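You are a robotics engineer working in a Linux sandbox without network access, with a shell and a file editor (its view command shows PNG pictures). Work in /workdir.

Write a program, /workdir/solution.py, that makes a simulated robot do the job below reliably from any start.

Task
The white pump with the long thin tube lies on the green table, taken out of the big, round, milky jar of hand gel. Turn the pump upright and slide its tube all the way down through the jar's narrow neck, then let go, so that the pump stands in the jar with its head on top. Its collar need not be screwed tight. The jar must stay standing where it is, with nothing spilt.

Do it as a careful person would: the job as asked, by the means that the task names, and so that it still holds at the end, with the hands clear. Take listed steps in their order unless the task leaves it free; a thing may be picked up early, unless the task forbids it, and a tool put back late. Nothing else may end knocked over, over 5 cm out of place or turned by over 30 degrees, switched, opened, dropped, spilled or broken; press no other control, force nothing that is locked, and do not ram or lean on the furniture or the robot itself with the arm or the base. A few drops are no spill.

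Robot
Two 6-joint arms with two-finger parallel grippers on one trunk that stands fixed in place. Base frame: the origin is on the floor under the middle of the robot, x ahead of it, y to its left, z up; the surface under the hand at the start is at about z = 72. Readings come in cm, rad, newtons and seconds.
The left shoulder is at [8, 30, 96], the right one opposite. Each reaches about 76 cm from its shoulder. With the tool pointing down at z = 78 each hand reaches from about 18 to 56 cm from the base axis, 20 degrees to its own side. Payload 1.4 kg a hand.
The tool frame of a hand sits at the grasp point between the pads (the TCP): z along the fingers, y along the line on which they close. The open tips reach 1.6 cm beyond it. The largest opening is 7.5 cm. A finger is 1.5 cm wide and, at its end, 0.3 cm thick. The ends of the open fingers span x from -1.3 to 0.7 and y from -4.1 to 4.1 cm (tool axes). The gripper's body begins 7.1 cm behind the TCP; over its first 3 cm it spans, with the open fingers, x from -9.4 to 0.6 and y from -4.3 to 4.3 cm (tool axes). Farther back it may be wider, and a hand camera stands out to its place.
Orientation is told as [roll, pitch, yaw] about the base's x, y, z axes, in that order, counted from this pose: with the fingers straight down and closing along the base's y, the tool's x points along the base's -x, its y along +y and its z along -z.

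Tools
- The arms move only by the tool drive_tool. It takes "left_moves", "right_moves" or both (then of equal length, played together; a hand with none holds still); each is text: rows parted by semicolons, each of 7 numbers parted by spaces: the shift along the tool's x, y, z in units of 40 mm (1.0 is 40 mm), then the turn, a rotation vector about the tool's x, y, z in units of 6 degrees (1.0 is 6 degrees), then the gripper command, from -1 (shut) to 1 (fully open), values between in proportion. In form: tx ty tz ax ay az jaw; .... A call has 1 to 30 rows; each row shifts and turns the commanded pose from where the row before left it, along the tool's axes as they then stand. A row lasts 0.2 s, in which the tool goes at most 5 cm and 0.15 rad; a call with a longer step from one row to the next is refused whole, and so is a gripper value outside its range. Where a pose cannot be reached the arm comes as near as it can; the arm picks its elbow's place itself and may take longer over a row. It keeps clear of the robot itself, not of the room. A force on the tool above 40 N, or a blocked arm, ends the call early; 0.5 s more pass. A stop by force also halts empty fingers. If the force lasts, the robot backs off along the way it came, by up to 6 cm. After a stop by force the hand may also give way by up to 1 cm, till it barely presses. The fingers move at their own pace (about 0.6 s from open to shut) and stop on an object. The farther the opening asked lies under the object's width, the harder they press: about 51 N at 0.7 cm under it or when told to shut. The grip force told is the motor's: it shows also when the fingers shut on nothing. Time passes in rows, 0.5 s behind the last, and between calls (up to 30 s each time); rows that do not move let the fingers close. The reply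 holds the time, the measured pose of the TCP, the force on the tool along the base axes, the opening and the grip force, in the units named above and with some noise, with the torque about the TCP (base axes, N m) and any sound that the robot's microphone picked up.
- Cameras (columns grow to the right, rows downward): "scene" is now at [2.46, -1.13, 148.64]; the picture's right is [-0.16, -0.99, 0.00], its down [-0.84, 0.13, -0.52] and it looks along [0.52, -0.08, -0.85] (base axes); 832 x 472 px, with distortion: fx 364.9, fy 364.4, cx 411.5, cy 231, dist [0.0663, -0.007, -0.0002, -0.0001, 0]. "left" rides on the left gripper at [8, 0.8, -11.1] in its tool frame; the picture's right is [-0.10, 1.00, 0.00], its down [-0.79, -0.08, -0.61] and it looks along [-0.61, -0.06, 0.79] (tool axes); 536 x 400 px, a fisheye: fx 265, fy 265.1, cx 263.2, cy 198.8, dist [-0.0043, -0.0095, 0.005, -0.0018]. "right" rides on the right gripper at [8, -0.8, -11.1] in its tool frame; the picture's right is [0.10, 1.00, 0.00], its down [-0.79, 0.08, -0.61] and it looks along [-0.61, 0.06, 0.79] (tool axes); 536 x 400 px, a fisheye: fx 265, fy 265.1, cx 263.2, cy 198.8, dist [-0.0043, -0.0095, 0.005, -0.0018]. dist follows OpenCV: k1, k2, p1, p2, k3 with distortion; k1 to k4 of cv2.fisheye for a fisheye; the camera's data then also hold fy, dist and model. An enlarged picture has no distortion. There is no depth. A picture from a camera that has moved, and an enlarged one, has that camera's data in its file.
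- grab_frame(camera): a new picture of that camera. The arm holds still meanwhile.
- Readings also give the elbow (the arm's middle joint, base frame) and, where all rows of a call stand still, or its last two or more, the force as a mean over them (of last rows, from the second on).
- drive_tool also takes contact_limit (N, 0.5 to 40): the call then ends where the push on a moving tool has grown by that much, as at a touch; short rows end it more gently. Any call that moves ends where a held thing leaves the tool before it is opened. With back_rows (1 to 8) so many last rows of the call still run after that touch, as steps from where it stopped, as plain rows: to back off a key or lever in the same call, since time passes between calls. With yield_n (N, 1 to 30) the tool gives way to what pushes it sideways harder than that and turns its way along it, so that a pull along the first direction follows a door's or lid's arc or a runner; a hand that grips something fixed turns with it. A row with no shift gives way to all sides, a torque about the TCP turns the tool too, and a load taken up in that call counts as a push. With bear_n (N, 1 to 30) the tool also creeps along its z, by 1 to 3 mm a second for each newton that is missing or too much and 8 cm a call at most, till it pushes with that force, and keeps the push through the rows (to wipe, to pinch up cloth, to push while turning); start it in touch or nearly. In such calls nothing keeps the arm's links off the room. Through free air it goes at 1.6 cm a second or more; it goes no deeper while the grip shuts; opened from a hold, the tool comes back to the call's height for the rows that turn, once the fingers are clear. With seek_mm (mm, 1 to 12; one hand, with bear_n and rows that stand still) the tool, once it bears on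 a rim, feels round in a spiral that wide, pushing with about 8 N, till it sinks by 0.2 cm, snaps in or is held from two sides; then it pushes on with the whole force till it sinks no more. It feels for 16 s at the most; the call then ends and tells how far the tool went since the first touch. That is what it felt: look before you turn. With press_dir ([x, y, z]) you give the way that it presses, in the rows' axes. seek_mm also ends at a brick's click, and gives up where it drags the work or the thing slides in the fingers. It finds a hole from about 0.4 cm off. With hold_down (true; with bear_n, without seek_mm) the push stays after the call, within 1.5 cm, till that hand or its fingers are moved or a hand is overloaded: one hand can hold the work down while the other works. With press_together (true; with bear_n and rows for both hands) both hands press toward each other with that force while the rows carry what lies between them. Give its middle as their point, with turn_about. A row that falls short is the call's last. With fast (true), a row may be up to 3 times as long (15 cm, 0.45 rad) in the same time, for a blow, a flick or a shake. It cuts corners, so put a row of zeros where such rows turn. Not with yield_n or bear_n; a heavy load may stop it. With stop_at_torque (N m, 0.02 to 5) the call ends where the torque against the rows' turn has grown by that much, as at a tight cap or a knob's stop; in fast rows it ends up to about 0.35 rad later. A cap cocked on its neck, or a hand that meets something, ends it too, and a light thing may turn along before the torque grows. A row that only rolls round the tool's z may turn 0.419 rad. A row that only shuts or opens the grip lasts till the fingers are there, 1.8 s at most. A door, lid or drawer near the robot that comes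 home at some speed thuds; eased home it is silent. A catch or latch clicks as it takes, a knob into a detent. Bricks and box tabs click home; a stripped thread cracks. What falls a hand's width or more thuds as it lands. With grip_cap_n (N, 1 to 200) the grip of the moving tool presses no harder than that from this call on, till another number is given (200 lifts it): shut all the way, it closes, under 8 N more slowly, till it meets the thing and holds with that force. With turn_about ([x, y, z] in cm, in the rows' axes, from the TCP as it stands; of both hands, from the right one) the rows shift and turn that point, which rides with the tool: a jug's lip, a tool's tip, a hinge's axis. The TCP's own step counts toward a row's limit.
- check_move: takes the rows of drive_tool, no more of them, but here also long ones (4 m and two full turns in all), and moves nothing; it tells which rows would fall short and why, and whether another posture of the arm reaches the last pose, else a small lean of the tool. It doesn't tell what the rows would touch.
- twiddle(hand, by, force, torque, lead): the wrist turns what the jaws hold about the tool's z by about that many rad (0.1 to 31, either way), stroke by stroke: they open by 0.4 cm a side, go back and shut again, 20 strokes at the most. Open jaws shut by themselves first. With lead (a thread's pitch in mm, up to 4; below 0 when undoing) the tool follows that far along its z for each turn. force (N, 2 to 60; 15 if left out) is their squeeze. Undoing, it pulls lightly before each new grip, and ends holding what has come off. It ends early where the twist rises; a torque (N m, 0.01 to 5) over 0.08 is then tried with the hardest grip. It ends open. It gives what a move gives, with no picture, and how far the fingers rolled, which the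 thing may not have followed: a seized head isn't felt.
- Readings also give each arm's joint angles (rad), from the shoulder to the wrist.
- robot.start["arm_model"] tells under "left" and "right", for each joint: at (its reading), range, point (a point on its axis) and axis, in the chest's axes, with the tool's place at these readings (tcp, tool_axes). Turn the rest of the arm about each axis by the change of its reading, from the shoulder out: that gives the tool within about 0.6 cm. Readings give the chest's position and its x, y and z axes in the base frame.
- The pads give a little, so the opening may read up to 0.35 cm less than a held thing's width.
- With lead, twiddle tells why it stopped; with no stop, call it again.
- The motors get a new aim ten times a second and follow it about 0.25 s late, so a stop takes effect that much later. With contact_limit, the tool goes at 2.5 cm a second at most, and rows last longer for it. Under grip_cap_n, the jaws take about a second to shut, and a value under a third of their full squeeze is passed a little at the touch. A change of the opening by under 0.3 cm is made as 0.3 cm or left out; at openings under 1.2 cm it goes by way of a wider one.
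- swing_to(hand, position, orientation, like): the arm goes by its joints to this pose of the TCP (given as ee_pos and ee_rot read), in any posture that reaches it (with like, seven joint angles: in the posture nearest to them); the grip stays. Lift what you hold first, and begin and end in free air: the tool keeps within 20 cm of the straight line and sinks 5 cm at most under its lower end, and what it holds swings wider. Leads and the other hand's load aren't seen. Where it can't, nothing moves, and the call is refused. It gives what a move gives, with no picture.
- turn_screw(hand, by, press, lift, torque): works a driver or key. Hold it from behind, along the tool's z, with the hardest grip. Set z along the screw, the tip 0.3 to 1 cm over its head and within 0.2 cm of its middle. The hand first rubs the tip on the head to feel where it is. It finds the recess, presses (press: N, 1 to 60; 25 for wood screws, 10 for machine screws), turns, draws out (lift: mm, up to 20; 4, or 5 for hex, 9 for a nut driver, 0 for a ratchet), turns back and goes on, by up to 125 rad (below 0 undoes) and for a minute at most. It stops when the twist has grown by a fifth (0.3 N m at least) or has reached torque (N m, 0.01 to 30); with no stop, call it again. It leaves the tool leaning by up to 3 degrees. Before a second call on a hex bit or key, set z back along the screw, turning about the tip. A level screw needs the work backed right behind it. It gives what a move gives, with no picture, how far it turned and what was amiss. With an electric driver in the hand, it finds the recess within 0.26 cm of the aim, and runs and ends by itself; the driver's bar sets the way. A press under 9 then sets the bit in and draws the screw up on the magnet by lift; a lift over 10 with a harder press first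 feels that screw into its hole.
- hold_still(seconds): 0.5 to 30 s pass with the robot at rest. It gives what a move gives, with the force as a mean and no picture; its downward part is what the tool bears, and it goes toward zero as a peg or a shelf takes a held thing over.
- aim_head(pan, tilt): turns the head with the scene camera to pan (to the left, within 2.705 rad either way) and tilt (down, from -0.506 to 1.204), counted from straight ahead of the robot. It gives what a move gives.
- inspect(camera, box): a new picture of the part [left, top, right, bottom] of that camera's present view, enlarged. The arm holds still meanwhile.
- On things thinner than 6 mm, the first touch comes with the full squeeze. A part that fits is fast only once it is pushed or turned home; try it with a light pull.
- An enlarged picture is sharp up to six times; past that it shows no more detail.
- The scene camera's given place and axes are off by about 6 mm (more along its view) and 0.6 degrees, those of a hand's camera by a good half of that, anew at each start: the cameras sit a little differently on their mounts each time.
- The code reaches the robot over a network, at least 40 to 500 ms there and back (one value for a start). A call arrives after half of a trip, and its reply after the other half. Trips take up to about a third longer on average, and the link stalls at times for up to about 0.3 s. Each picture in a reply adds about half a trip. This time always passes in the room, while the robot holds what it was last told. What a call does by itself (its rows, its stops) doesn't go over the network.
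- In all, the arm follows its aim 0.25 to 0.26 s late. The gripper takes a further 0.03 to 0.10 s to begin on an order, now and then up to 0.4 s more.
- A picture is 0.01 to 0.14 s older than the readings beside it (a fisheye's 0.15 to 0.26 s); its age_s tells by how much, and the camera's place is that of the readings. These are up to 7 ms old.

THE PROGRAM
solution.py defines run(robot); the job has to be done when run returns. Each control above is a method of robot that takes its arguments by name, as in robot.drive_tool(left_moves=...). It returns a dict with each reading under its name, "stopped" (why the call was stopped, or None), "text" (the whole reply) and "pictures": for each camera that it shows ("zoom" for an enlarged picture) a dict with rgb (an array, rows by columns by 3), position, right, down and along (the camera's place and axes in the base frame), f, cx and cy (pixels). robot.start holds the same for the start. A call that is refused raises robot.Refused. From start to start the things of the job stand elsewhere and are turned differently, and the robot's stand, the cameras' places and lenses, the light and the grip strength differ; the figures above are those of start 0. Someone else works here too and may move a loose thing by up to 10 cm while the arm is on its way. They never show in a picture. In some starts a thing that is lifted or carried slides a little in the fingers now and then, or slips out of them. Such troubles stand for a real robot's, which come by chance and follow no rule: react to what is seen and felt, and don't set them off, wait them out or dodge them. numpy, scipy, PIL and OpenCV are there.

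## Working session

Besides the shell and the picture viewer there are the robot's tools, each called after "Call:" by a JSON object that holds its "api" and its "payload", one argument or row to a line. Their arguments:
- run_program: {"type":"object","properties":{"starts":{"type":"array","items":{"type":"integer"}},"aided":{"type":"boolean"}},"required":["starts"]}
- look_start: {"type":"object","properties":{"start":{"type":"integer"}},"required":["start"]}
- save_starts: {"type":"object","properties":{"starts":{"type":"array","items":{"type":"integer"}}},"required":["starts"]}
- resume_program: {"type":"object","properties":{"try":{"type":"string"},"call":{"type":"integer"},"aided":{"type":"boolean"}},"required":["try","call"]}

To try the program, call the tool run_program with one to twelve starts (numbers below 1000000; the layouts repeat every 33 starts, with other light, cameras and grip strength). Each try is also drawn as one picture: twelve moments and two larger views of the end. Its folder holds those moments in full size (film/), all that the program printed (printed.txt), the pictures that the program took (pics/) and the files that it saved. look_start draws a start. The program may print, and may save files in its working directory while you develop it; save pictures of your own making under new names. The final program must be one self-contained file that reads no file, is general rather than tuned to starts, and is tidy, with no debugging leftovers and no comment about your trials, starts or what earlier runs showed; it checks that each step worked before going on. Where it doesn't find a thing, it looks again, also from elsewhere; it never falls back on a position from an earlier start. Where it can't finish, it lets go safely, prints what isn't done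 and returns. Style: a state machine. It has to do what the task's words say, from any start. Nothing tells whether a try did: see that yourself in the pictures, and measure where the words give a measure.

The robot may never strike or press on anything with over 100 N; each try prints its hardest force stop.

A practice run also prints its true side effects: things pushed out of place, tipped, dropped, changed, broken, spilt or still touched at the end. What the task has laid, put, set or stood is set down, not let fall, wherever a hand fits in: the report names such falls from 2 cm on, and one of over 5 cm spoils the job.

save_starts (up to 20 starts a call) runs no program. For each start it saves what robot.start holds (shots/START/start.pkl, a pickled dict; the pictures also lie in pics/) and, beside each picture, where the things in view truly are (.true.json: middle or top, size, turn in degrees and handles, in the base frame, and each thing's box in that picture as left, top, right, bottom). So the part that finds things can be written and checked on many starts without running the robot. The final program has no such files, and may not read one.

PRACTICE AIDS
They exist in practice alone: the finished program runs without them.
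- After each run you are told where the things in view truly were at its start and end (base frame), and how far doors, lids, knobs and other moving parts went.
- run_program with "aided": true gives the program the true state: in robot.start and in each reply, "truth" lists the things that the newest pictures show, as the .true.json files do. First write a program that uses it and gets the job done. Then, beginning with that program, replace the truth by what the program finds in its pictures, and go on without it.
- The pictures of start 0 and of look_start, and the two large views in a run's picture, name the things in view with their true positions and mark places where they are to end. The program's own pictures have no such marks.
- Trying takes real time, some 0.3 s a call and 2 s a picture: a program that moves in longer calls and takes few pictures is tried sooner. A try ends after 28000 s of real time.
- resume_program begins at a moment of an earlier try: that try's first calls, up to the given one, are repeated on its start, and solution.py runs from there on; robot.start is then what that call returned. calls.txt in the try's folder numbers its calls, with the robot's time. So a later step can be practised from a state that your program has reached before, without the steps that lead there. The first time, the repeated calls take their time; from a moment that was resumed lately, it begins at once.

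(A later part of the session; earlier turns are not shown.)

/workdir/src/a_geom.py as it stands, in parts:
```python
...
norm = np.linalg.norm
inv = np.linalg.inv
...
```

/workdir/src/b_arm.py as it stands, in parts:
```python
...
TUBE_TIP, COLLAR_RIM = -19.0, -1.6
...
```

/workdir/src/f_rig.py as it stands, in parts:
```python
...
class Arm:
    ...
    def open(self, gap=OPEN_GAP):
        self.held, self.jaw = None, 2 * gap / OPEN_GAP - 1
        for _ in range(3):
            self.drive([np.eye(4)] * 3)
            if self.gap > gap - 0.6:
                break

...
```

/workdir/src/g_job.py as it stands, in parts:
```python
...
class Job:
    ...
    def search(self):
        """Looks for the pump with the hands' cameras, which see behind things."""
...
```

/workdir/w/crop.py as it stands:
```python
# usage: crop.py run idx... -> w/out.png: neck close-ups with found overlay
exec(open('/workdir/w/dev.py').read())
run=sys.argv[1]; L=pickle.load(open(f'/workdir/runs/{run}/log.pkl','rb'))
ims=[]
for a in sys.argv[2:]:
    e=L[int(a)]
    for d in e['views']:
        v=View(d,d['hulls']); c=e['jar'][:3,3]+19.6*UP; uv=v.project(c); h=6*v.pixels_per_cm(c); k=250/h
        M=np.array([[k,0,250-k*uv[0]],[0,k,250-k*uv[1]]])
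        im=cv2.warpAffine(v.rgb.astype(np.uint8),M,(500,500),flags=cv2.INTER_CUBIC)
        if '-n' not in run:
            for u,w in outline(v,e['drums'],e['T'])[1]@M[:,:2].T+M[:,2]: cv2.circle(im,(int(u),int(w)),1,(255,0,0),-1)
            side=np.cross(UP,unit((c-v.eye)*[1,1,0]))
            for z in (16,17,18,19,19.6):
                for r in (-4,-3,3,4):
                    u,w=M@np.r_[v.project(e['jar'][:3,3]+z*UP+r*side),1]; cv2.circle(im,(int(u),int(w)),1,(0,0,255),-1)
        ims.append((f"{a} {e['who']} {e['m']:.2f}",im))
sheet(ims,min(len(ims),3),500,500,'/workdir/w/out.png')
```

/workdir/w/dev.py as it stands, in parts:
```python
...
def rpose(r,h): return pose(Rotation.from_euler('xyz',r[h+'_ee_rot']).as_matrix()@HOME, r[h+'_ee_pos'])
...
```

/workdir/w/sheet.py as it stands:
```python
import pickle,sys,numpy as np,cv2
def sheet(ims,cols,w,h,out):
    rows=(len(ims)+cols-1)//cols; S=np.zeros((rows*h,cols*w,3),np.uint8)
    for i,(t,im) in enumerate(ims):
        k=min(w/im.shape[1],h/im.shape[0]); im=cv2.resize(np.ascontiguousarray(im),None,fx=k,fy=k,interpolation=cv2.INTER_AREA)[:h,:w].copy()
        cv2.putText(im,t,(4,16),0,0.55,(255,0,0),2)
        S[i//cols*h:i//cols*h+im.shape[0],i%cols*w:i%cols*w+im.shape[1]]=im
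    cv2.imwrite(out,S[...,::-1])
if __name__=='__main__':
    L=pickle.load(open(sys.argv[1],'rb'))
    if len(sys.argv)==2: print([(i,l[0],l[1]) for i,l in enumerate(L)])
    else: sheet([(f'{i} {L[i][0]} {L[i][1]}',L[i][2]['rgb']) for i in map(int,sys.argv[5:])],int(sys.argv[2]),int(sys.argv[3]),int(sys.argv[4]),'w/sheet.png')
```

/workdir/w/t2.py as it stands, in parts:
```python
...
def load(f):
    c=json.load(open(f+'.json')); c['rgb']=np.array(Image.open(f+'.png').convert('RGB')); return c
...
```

```bash
cd /workdir && awk '/STATE seat/{n++} n==2||n==5' runs/026_start3/dbg.txt | grep -v view_by | sed 's/ per \[.*head [0-9.]*//' | cut -c1-150 | head -54; python3 w/crop.py 026_start3 42 90 99
```

```text
STATE seat t 144.6 call 107 gaps 7.49 4.66
     . 108 [55.94, -17.37, 95.78] [-9.9, -2.9, -2.6] 4.66
     . 109 [55.8, -17.34, 95.23] [6.5, 2.5, 1.3] 4.66
  39 c111 see_over_jar P m=0.69 d=[ 0.01 -0.1  -0.19] 0.4deg rel [ 0.81  0.62 23.19] [0.17 0.14] ERR [ 0.07 -0.22 -0.16] [ 0.   -0.01] 0.5s
     . 112 [55.53, -17.48, 94.17] [-6.6, -3.1, -3.5] 4.66
     . 113 [55.66, -17.31, 94.33] [-5.0, -1.4, -1.9] 4.66
     . 114 [55.89, -17.34, 94.3] [6.4, 2.2, 2.1] 4.66
     . 115 [55.61, -17.26, 93.19] [3.6, 0.4, 1.8] 4.66
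     . 116 [55.81, -17.23, 93.13] [6.4, 1.7, 3.5] 4.66
     . 117 [55.78, -17.34, 93.16] [6.9, 2.3, 2.0] 4.66
     . 118 [55.54, -17.55, 93.18] [7.4, 2.8, 1.8] 4.66
     . 119 [55.43, -17.8, 93.15] [3.5, 1.6, -0.5] 4.66
     . 120 [55.14, -18.09, 93.18] [8.2, 1.9, 1.3] 4.66
     . 121 [55.06, -18.13, 93.23] [11.2, 3.2, 0.5] 4.66
     . 122 [54.98, -18.17, 93.24] [9.1, 2.7, 0.9] 4.66
     . 123 [54.89, -18.17, 93.28] [8.8, 2.8, 1.4] 4.66
     . 124 [54.53, -18.25, 93.29] [5.5, 1.1, 1.5] 4.66
     . 125 [54.49, -18.03, 93.23] [4.0, 1.2, 2.2] 4.66
     . 126 [54.65, -18.15, 93.12] [-6.7, -1.4, 2.0] 4.66
     . 127 [54.8, -17.97, 93.08] [-6.4, -1.4, 2.7] 4.66
     . 128 [54.46, -18.23, 93.65] [-7.6, -2.3, -3.5] 4.66
  42 c130 see_over_jar P m=0.65 d=[-0.02 -0.05  0.18] 0.9deg rel [-0.49 -0.28 21.69] [0.02 0.02] ERR [ 0.14 -0.32 -0.31] [0.01 0.  ] 0.3s
     . 131 [54.22, -18.27, 95.12] [-8.6, -1.5, -2.6] 4.66
  45 c133 see_over_jar P m=0.70 d=[0.   0.16 0.07] 0.4deg rel [-0.73 -0.15 23.24] [0.05 0.02] ERR [ 0.08 -0.17 -0.26] [ 0.02 -0.  ] 0.7s
STATE seat t 321.4 call 250 gaps 7.46 4.54
     . 251 [55.24, -17.86, 95.74] [-6.5, -1.0, -2.4] 4.54
     . 252 [55.35, -17.91, 94.67] [-4.1, -0.2, 0.1] 4.54
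  96 c254 see_over_jar P m=0.62 d=[-0.    0.03 -0.07] 0.6deg rel [ 0.64  0.75 23.11] [0.16 0.15] ERR [-0.08 -0.06  0.15] [ 0.01 -0.01] 0.3s
     . 255 [55.43, -17.97, 94.3] [-3.5, -0.9, 1.6] 4.54
     . 256 [55.63, -17.98, 94.45] [1.3, 0.3, 1.4] 4.54
     . 257 [55.34, -18.01, 93.47] [0.8, 0.3, 1.5] 4.54
     . 258 [55.47, -18.03, 93.23] [0.0, 0.0, 2.4] 4.54
     . 259 [55.5, -17.86, 92.98] [0.5, -0.2, 5.0] 4.54
     . 260 [55.5, -18.01, 92.99] [0.9, 0.3, 4.3] 4.54
     . 261 [55.44, -18.08, 92.99] [-0.2, -0.1, 1.2] 4.54
     . 262 [55.03, -18.52, 93.04] [7.0, 2.8, 1.3] 4.54
     . 263 [54.83, -18.67, 93.02] [9.7, 1.2, 0.5] 4.54
     . 264 [54.73, -18.82, 93.02] [6.5, 3.0, -0.6] 4.54
     . 265 [54.66, -18.97, 93.04] [8.8, 1.7, 1.9] 4.54
     . 266 [54.53, -19.01, 93.08] [8.5, 1.4, 1.5] 4.54
     . 267 [54.5, -19.0, 92.96] [7.9, 1.4, 1.2] 4.54
     . 268 [54.47, -18.72, 92.88] [2.8, -1.5, 4.5] 4.54
     . 269 [54.49, -18.71, 92.81] [-3.7, -2.0, 3.4] 4.54
     . 270 [54.51, -18.69, 92.75] [-9.3, -2.5, 5.4] 4.54
     . 271 [54.5, -18.76, 93.19] [-0.8, 0.1, -1.8] 4.54
  99 c273 see_over_jar P m=0.50 d=[ 0.04 -0.11  0.09] 0.4deg rel [-0.13 -0.05 21.65] [0.03 0.03] ERR [-0.04 -0.04  0.15] [ 0.01 -0.  ] 0.4s
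     . 274 [54.1, -18.9, 93.59] [0.1, 0.3, -4.0] 4.54
     . 275 [53.95, -18.94, 94.34] [0.8, -0.3, -3.5] 4.54
  102 c277 see_over_jar P m=0.62 d=[-0.05  0.01 -0.1 ] 0.2deg rel [-0.69 -0.21 22.73] [0.1  0.04] ERR [-0.05 -0.04  0.18] [ 0.01 -0.01] 0.4s
```

View /workdir/w/out.png

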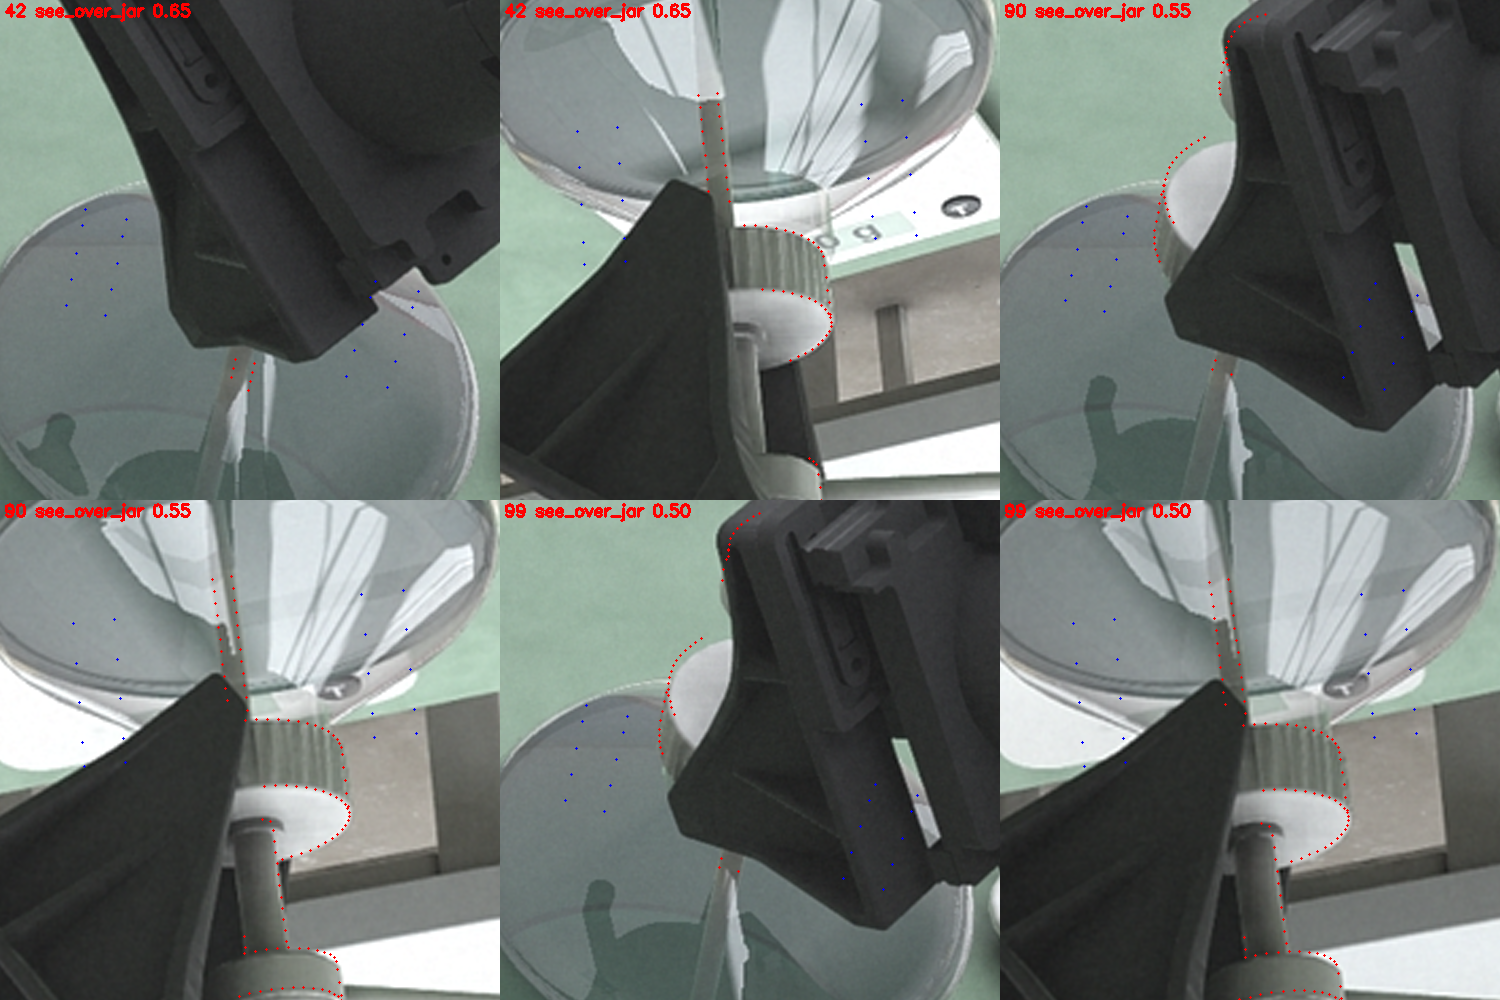

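```bash
cd /workdir && cat > w/tips.py <<'P'
exec(open('/workdir/w/dev.py').read())
import re,os
num=lambda s:np.array([float(x) for x in re.findall(r'-?\d+\.?\d*',s)])
rows=[]
for f in sorted(sum([glob.glob(f'runs/{r}_*/dbg.txt') for r in sys.argv[1:]],[])):
    t=open(f).read()
    for blk in t.split('STATE take')[1:]:
        m=re.search(r'held (\[.*?\]) (\[.*?\]) planned (\[.*?\]) (\[.*?\])',blk)
        if not m: continue
        p,a,p0,a0=map(num,m.groups())
        def tip(p,a): return min((np.array([x,0,1.6])-p)@a for x in (0.7,-1.3))-COLLAR_RIM
        seq=''
        for b in re.split('STATE (?:regrip|hand_back|pick)',blk)[0].split('STATE ')[1:]:
            if not b.startswith('seat'): continue
            S=[l for l in b.split('\n') if 'see_over_jar' in l]
            if len(S)<2: seq+=' ?'; continue
            r=re.search(r'rel (\[.*?\]) (\[.*?\]) ERR (\[.*?\])',S[1])
            seq+=' %.1f'%(num(r[1])[2]-num(r[3])[2]-20.6) if r else ' ?'
        sw=re.findall(r'see_swung P m=\S+ d=(\[.*?\])',blk.split('held')[0])[-1]
        if seq: rows.append((tip(p,a),'%s dip %3.0f/%3.0f tip %5.2f (plan %5.2f) dp %s moved %.1f:%s'%(f[5:-8].ljust(12),np.degrees(-np.arcsin(a[2])),np.degrees(-np.arcsin(a0[2])),tip(p,a),tip(p0,a0),p-p0,norm(num(sw)),seq[:44])))
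for r in sorted(rows): print(r[1])
P
python3 w/tips.py 016 017 018 019 020 021 023 024 025 026
```

```text
026_start3   dip  31/ 30 tip -0.84 (plan -0.26) dp [-1.09  0.15  0.69] moved 1.2: 0.8 0.9 1.0
021_start5   dip  31/ 30 tip -0.67 (plan -0.26) dp [-0.26  0.34 -0.31] moved 0.3: -0.0
026_start3   dip  31/ 30 tip -0.61 (plan -0.26) dp [-0.67  0.14  0.45] moved 0.8: 0.7
026_start5   dip  30/ 30 tip -0.59 (plan -0.26) dp [-0.34  0.35 -0.09] moved 0.5: 1.2 1.3 1.0 0.7
019_start3   dip  30/ 30 tip -0.54 (plan -0.26) dp [-0.43  0.16  0.15] moved 0.5: 0.6 0.5
019_start5   dip  29/ 30 tip -0.49 (plan -0.26) dp [-0.24  0.39 -0.06] moved 0.3: 0.8
018_start29  dip  31/ 30 tip -0.48 (plan -0.26) dp [-0.25 -0.11  0.03] moved 0.4: 1.0 0.3
018_start8   dip  31/ 30 tip -0.38 (plan -0.26) dp [-0.2   0.16  0.13] moved 0.2: 0.0
020_start56  dip  31/ 30 tip -0.37 (plan -0.26) dp [ 0.01  0.28 -0.19] moved 0.3: -0.0
024_start29  dip  31/ 30 tip -0.37 (plan -0.26) dp [-0.16 -0.1   0.1 ] moved 0.3: 0.1 0.0 0.1 0.9 0.2 0.2 0.2 0.2 0.7 0.7 0.6
020_start59  dip  31/ 30 tip -0.36 (plan -0.26) dp [ 0.03 -0.18 -0.22] moved 0.2: -0.0
023_start9   dip  11/ 10 tip -0.35 (plan  0.10) dp [-0.43 -0.08 -0.01] moved 0.2: 0.2
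021_start2   dip   5/  5 tip -0.33 (plan  0.18) dp [-0.51  0.23 -0.02] moved 0.1: 0.0
019_start0   dip  29/ 30 tip -0.33 (plan -0.26) dp [-0.16  0.26  0.13] moved 0.1: -0.0
019_start8   dip  31/ 30 tip -0.25 (plan -0.26) dp [ 0.04  0.14 -0.01] moved 0.3: -0.0
019_start19  dip  31/ 30 tip -0.24 (plan -0.26) dp [-0.05  0.3   0.14] moved 0.3: -0.0
026_start24  dip  15/ 15 tip -0.23 (plan -0.02) dp [-0.17  0.06 -0.17] moved 0.2: 0.0
025_start29  dip  29/ 30 tip -0.23 (plan -0.26) dp [ 0.13 -0.11 -0.2 ] moved 0.2: 0.1 0.0 0.0 -0.0 0.0 0.0 0.0 0.1 0.0 0.1 0.
016_start21  dip  33/ 30 tip -0.18 (plan -0.26) dp [ 0.05 -0.18  0.13] moved 0.3: 0.0
024_start5   dip  29/ 30 tip -0.16 (plan -0.26) dp [ 0.23  0.36 -0.25] moved 0.6: -0.0 -0.0 0.1 1.0 0.7 1.0 1.0 1.1 0.7 1.0 1
016_start16  dip  15/ 15 tip -0.16 (plan -0.02) dp [-0.15 -0.01  0.03] moved 0.1: 0.0
020_start46  dip  30/ 30 tip -0.15 (plan -0.26) dp [-0.06 -0.39  0.3 ] moved 0.4: 0.0
018_start18  dip  20/ 20 tip -0.14 (plan -0.10) dp [-0.04  0.26 -0.01] moved 0.4: 0.0
021_start8   dip  28/ 30 tip -0.13 (plan -0.26) dp [-0.39  0.13  0.94] moved 1.1: 0.8 -0.0 -0.0
016_start6   dip  31/ 30 tip -0.10 (plan -0.26) dp [ 0.23  0.13 -0.07] moved 0.2: 0.1
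020_start42  dip  11/ 10 tip -0.10 (plan  0.10) dp [-0.18 -0.02  0.03] moved 0.9: 0.0
018_start15  dip  -1/  0 tip -0.06 (plan  0.30) dp [-0.36 -0.34  0.68] moved 0.9: 0.0
020_start58  dip  10/ 10 tip -0.05 (plan  0.10) dp [-0.14  0.09  0.03] moved 0.6: -0.0
025_start5   dip  29/ 30 tip -0.03 (plan -0.26) dp [0.22 0.37 0.03] moved 0.5: 0.0 0.0 -0.0 1.0 1.2 1.1 1.1 1.1 1.4 1.1 1.
020_start45  dip  15/ 15 tip -0.02 (plan -0.02) dp [ 0.    0.06 -0.01] moved 0.1: 0.0
019_start7   dip   5/  5 tip -0.01 (plan  0.18) dp [-0.2   0.08  0.1 ] moved 0.1: 0.0
026_start16  dip  15/ 15 tip  0.01 (plan -0.02) dp [0.01 0.01 0.08] moved 0.5: -0.0
024_start2   dip   3/  5 tip  0.02 (plan  0.18) dp [-0.2   0.24  0.09] moved 0.2: 0.5 0.6 1.0 0.9 1.0 1.0 0.9 0.9 1.0 0.9 1.0
019_start4   dip   6/  5 tip  0.02 (plan  0.18) dp [-0.14 -0.43  0.04] moved 0.3: 0.0
020_start47  dip   0/  0 tip  0.07 (plan  0.30) dp [-0.23  0.13  0.  ] moved 0.2: 0.2
025_start2   dip   6/  5 tip  0.09 (plan  0.18) dp [-0.09  0.23  0.09] moved 0.7: 1.0 0.2 -0.0 0.4 0.4 1.1 0.6 -0.0 -0.0 0.5 
024_start3   dip  28/ 30 tip  0.10 (plan -0.26) dp [-0.26  0.09  1.18] moved 1.4: -0.0 0.0 0.0 0.9 1.0 0.0 0.1 0.0 1.1 0.8 0.
020_start44  dip  10/ 10 tip  0.11 (plan  0.10) dp [ 0.05 -0.22 -0.09] moved 0.3: 0.0
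016_start31  dip  13/ 15 tip  0.12 (plan -0.02) dp [ 0.1   0.07 -0.01] moved 0.2: -0.0
023_start10  dip   6/  5 tip  0.15 (plan  0.18) dp [-0.01 -0.26 -0.06] moved 0.4: 0.1
026_start1   dip   1/  0 tip  0.17 (plan  0.30) dp [-0.1  -0.24 -0.01] moved 0.9: 0.1
020_start50  dip  11/ 10 tip  0.18 (plan  0.10) dp [ 0.11  0.04 -0.01] moved 2.5: 0.0
020_start57  dip  11/ 10 tip  0.24 (plan  0.10) dp [0.15 0.13 0.09] moved 0.3: 0.0
023_start1   dip   1/  0 tip  0.32 (plan  0.30) dp [ 0.04 -0.27  0.01] moved 0.5: 0.1
020_start60  dip   6/  5 tip  0.36 (plan  0.18) dp [ 0.2  -0.21 -0.07] moved 0.9: -0.0
023_start11  dip   5/  5 tip  0.37 (plan  0.18) dp [0.18 0.21 0.12] moved 0.3: -0.0
018_start30  dip  -2/  0 tip  0.37 (plan  0.30) dp [ 0.03 -0.23 -0.07] moved 0.2: -0.0
016_start22  dip  29/ 30 tip  0.38 (plan -0.26) dp [0.41 0.16 0.53] moved 0.5: 0.0
019_start2   dip   5/  5 tip  0.38 (plan  0.18) dp [0.2  0.23 0.04] moved 1.4: 0.9 0.4
018_start20  dip   0/  0 tip  0.42 (plan  0.30) dp [ 0.12  0.12 -0.16] moved 0.2: 0.0
026_start2   dip   4/  5 tip  0.42 (plan  0.18) dp [0.1  0.18 1.69] moved 1.6: ?
023_start15  dip  -2/  0 tip  0.42 (plan  0.30) dp [ 0.05 -0.31 -0.45] moved 0.5: 0.3
020_start65  dip  -0/  0 tip  0.46 (plan  0.30) dp [ 0.16 -0.04 -0.06] moved 0.1: 0.0
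018_start10  dip   6/  5 tip  0.58 (plan  0.18) dp [ 0.43 -0.32 -0.05] moved 0.3: 0.2
021_start7   dip   2/  5 tip  0.93 (plan  0.18) dp [0.63 0.08 1.29] moved 1.4: 0.0
```

```bash
cd /workdir && cat > w/shift.py <<'P'
exec(open('/workdir/w/dev.py').read())
for run in sys.argv[1:]:
    L=pickle.load(open(f'runs/{run}/log.pkl','rb')); print(run); last=None; out={}
    for i,e in enumerate(L):
        if e['state']=='take' and e['who'] in('see_swung','see_from_hand','polished'):
            key=e['reading']['time_s']
            if key not in out or e['m']>out[key][1]['m']: out[key]=(i,e)
    for key,(i,e) in list(out.items())[-3:]:
        r=e['reading']; R=rpose(r,'right'); Lp=rpose(r,'left'); h=inv(R)@e['T']; t=None if e['tp'] is None else inv(R)@e['tp']
        print('  ',i,e['who'][:9],'%.2f'%e['m'],'R',R[:3,3],'L',Lp[:3,3],'g %.2f %.2f'%(r['left_finger_gap'],r['right_finger_gap']),'est',h[:3,3],h[:3,2],'true',None if t is None else (t[:3,3],e['tp'][:3,3]))
P
python3 w/shift.py 026_start2 021_start7 024_start3 021_start8 018_start15 026_start3 020_start45 | sed 's/array//g'
```

```text
026_start2
   53 see_from_ 0.62 R [ 44.52   1.63 113.42] L [ 46.41   5.65 107.45] g 0.37 7.48 est [-0.68 -0.16  4.89] [-0.99  0.01 -0.11] true (([-2.65,  1.09,  4.14]), ([ 45.08,   6.08, 115.7 ]))
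   54 see_from_ 0.54 R [ 46.49   5.8  112.91] L [ 47.07   6.46 107.5 ] g 0.37 7.48 est [-1.14  0.11  1.71] [-0.99  0.   -0.11] true (([-2.81,  1.22,  0.73]), ([ 45.78,   7.08, 115.7 ]))
   57 see_swung 0.59 R [ 45.49   8.97 113.66] L [ 42.66  11.33 108.26] g 4.47 4.51 est [-0.5   0.18  1.94] [-1.    0.02 -0.07] true (([-2.21,  1.73,  1.3 ]), ([ 44.34,  10.78, 115.89]))
021_start7
   17 see_from_ 0.63 R [ 50.46   1.35 113.  ] L [ 47.75   8.37 105.19] g 0.45 7.47 est [-0.84  0.29  5.16] [-0.99 -0.01 -0.12] true (([-1.92,  1.95,  3.9 ]), ([ 50.72,   5.13, 115.89]))
   18 see_from_ 0.58 R [ 52.18   5.81 114.54] L [ 48.03   8.81 105.19] g 0.45 7.47 est [0.11 0.   1.52] [-1.   -0.01 -0.03] true (([-0.95,  1.44,  0.08]), ([ 51.23,   6.06, 115.96]))
   19 see_swung 0.55 R [ 51.38   8.5  112.56] L [ 42.28  12.46 104.49] g 4.47 4.56 est [0.03 0.08 1.54] [-1.    0.02 -0.04] true (([-0.92,  1.55,  0.15]), ([ 50.42,   8.9 , 114.04]))
024_start3
   66 see_from_ 0.61 R [ 44.64   2.94 109.12] L [46.13  5.56 95.04] g 0.43 7.49 est [-0.42  0.13  4.25] [-0.87 -0.   -0.49] true (([ 1.07, -0.45,  4.07]), ([ 46.29,   5.73, 106.4 ]))
   68 polished 0.53 R [ 46.07   6.33 107.14] L [46.47  6.09 95.01] g 0.43 7.49 est [-0.7   0.34  0.84] [-0.87 -0.01 -0.49] true (([ 0.62, -0.55,  0.73]), ([ 46.76,   6.46, 106.29]))
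   70 see_swung 0.63 R [ 46.22   7.42 106.94] L [43.98 12.2  95.15] g 4.44 4.61 est [-0.78  0.09  1.18] [-0.88  0.   -0.47] true (([ 0.69, -0.76,  0.84]), ([ 47.13,   7.53, 105.98]))
021_start8
   8 see_from_ 0.64 R [ 40.06  -8.83 116.86] L [ 42.62   2.   109.75] g 0.49 7.51 est [-1.01 -0.03  4.98] [-0.85 -0.01 -0.53] true (([-0.7 , -0.88,  5.12]), ([ 43.93,  -5.31, 116.46]))
   9 see_from_ 0.74 R [ 43.37  -4.92 116.71] L [ 43.27   2.29 109.84] g 0.51 7.48 est [-1.41  0.07  1.09] [-0.9   0.   -0.44] true (([-1.06, -0.76,  1.31]), ([ 45.2 ,  -4.65, 116.77]))
   10 see_swung 0.68 R [ 45.01  -4.69 117.78] L [ 40.47   8.35 110.57] g 4.48 4.56 est [-0.91  0.13  0.94] [-0.88  0.01 -0.47] true (([-0.38, -0.46,  1.29]), ([ 46.23,  -3.98, 117.61]))
018_start15
   8 see_from_ 0.65 R [ 50.57   9.32 115.4 ] L [ 52.13  17.35 107.4 ] g 0.49 7.50 est [-1.01  0.26  4.54] [-1.   -0.01 -0.02] true (([ 0.23, -2.07,  4.76]), ([ 55.18,  11.68, 115.02]))
   9 see_from_ 0.59 R [ 53.63  12.02 117.42] L [ 52.21  17.52 107.35] g 0.49 7.50 est [ 0.31 -0.52  0.55] [-1.   -0.01  0.03] true (([ 1.35, -2.69,  0.67]), ([ 55.42,  12.06, 114.91]))
   10 see_swung 0.58 R [ 53.83  12.62 116.15] L [ 48.16  23.24 107.2 ] g 4.49 4.61 est [-0.96 -0.34  0.98] [-1.   -0.02  0.01] true (([ 0.32, -2.25,  1.12]), ([ 55.93,  12.53, 114.73]))
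026_start3
   147 see_from_ 0.64 R [ 49.52  -3.72 108.45] L [51.12 -0.25 94.53] g 0.50 7.49 est [-0.54  0.29  4.38] [-0.89 -0.01 -0.46] true (([ 0.65, -0.29,  4.47]), ([ 51.73,  -0.8 , 105.79]))
   148 see_from_ 0.60 R [ 51.34  -0.21 106.53] L [51.1  -0.23 94.51] g 0.50 7.49 est [-0.32  0.22  0.23] [-0.85 -0.   -0.53] true (([ 0.9 , -0.58,  0.19]), ([ 51.73,  -0.77, 105.69]))
   149 see_swung 0.60 R [ 51.1   -0.06 105.7 ] L [48.91  5.82 95.47] g 4.51 4.54 est [-1.19  0.14  0.45] [-0.86 -0.01 -0.51] true (([ 0.36, -0.83,  0.08]), ([ 51.77,  -0.57, 105.38]))
020_start45
   16 see_from_ 0.71 R [ 52.88  -2.74 115.58] L [ 54.56   3.9  106.25] g 0.43 7.50 est [-0.19 -0.27  3.98] [-0.98  0.01 -0.21] true (([ 0.27, -0.83,  4.34]), ([ 56.23,   0.15, 115.45]))
   17 see_from_ 0.66 R [ 55.38  -0.02 115.55] L [ 54.56   3.91 106.25] g 0.43 7.50 est [-0.39  0.17  0.37] [-0.97 -0.01 -0.26] true (([-0.06, -0.52,  0.71]), ([ 56.23,   0.21, 115.48]))
   18 see_swung 0.62 R [ 55.41   0.28 115.46] L [ 52.51  10.32 105.39] g 4.43 4.60 est [-0.58  0.06  0.13] [-0.97 -0.01 -0.26] true (([-0.21, -0.65,  0.47]), ([ 56.23,   0.21, 115.48]))
```

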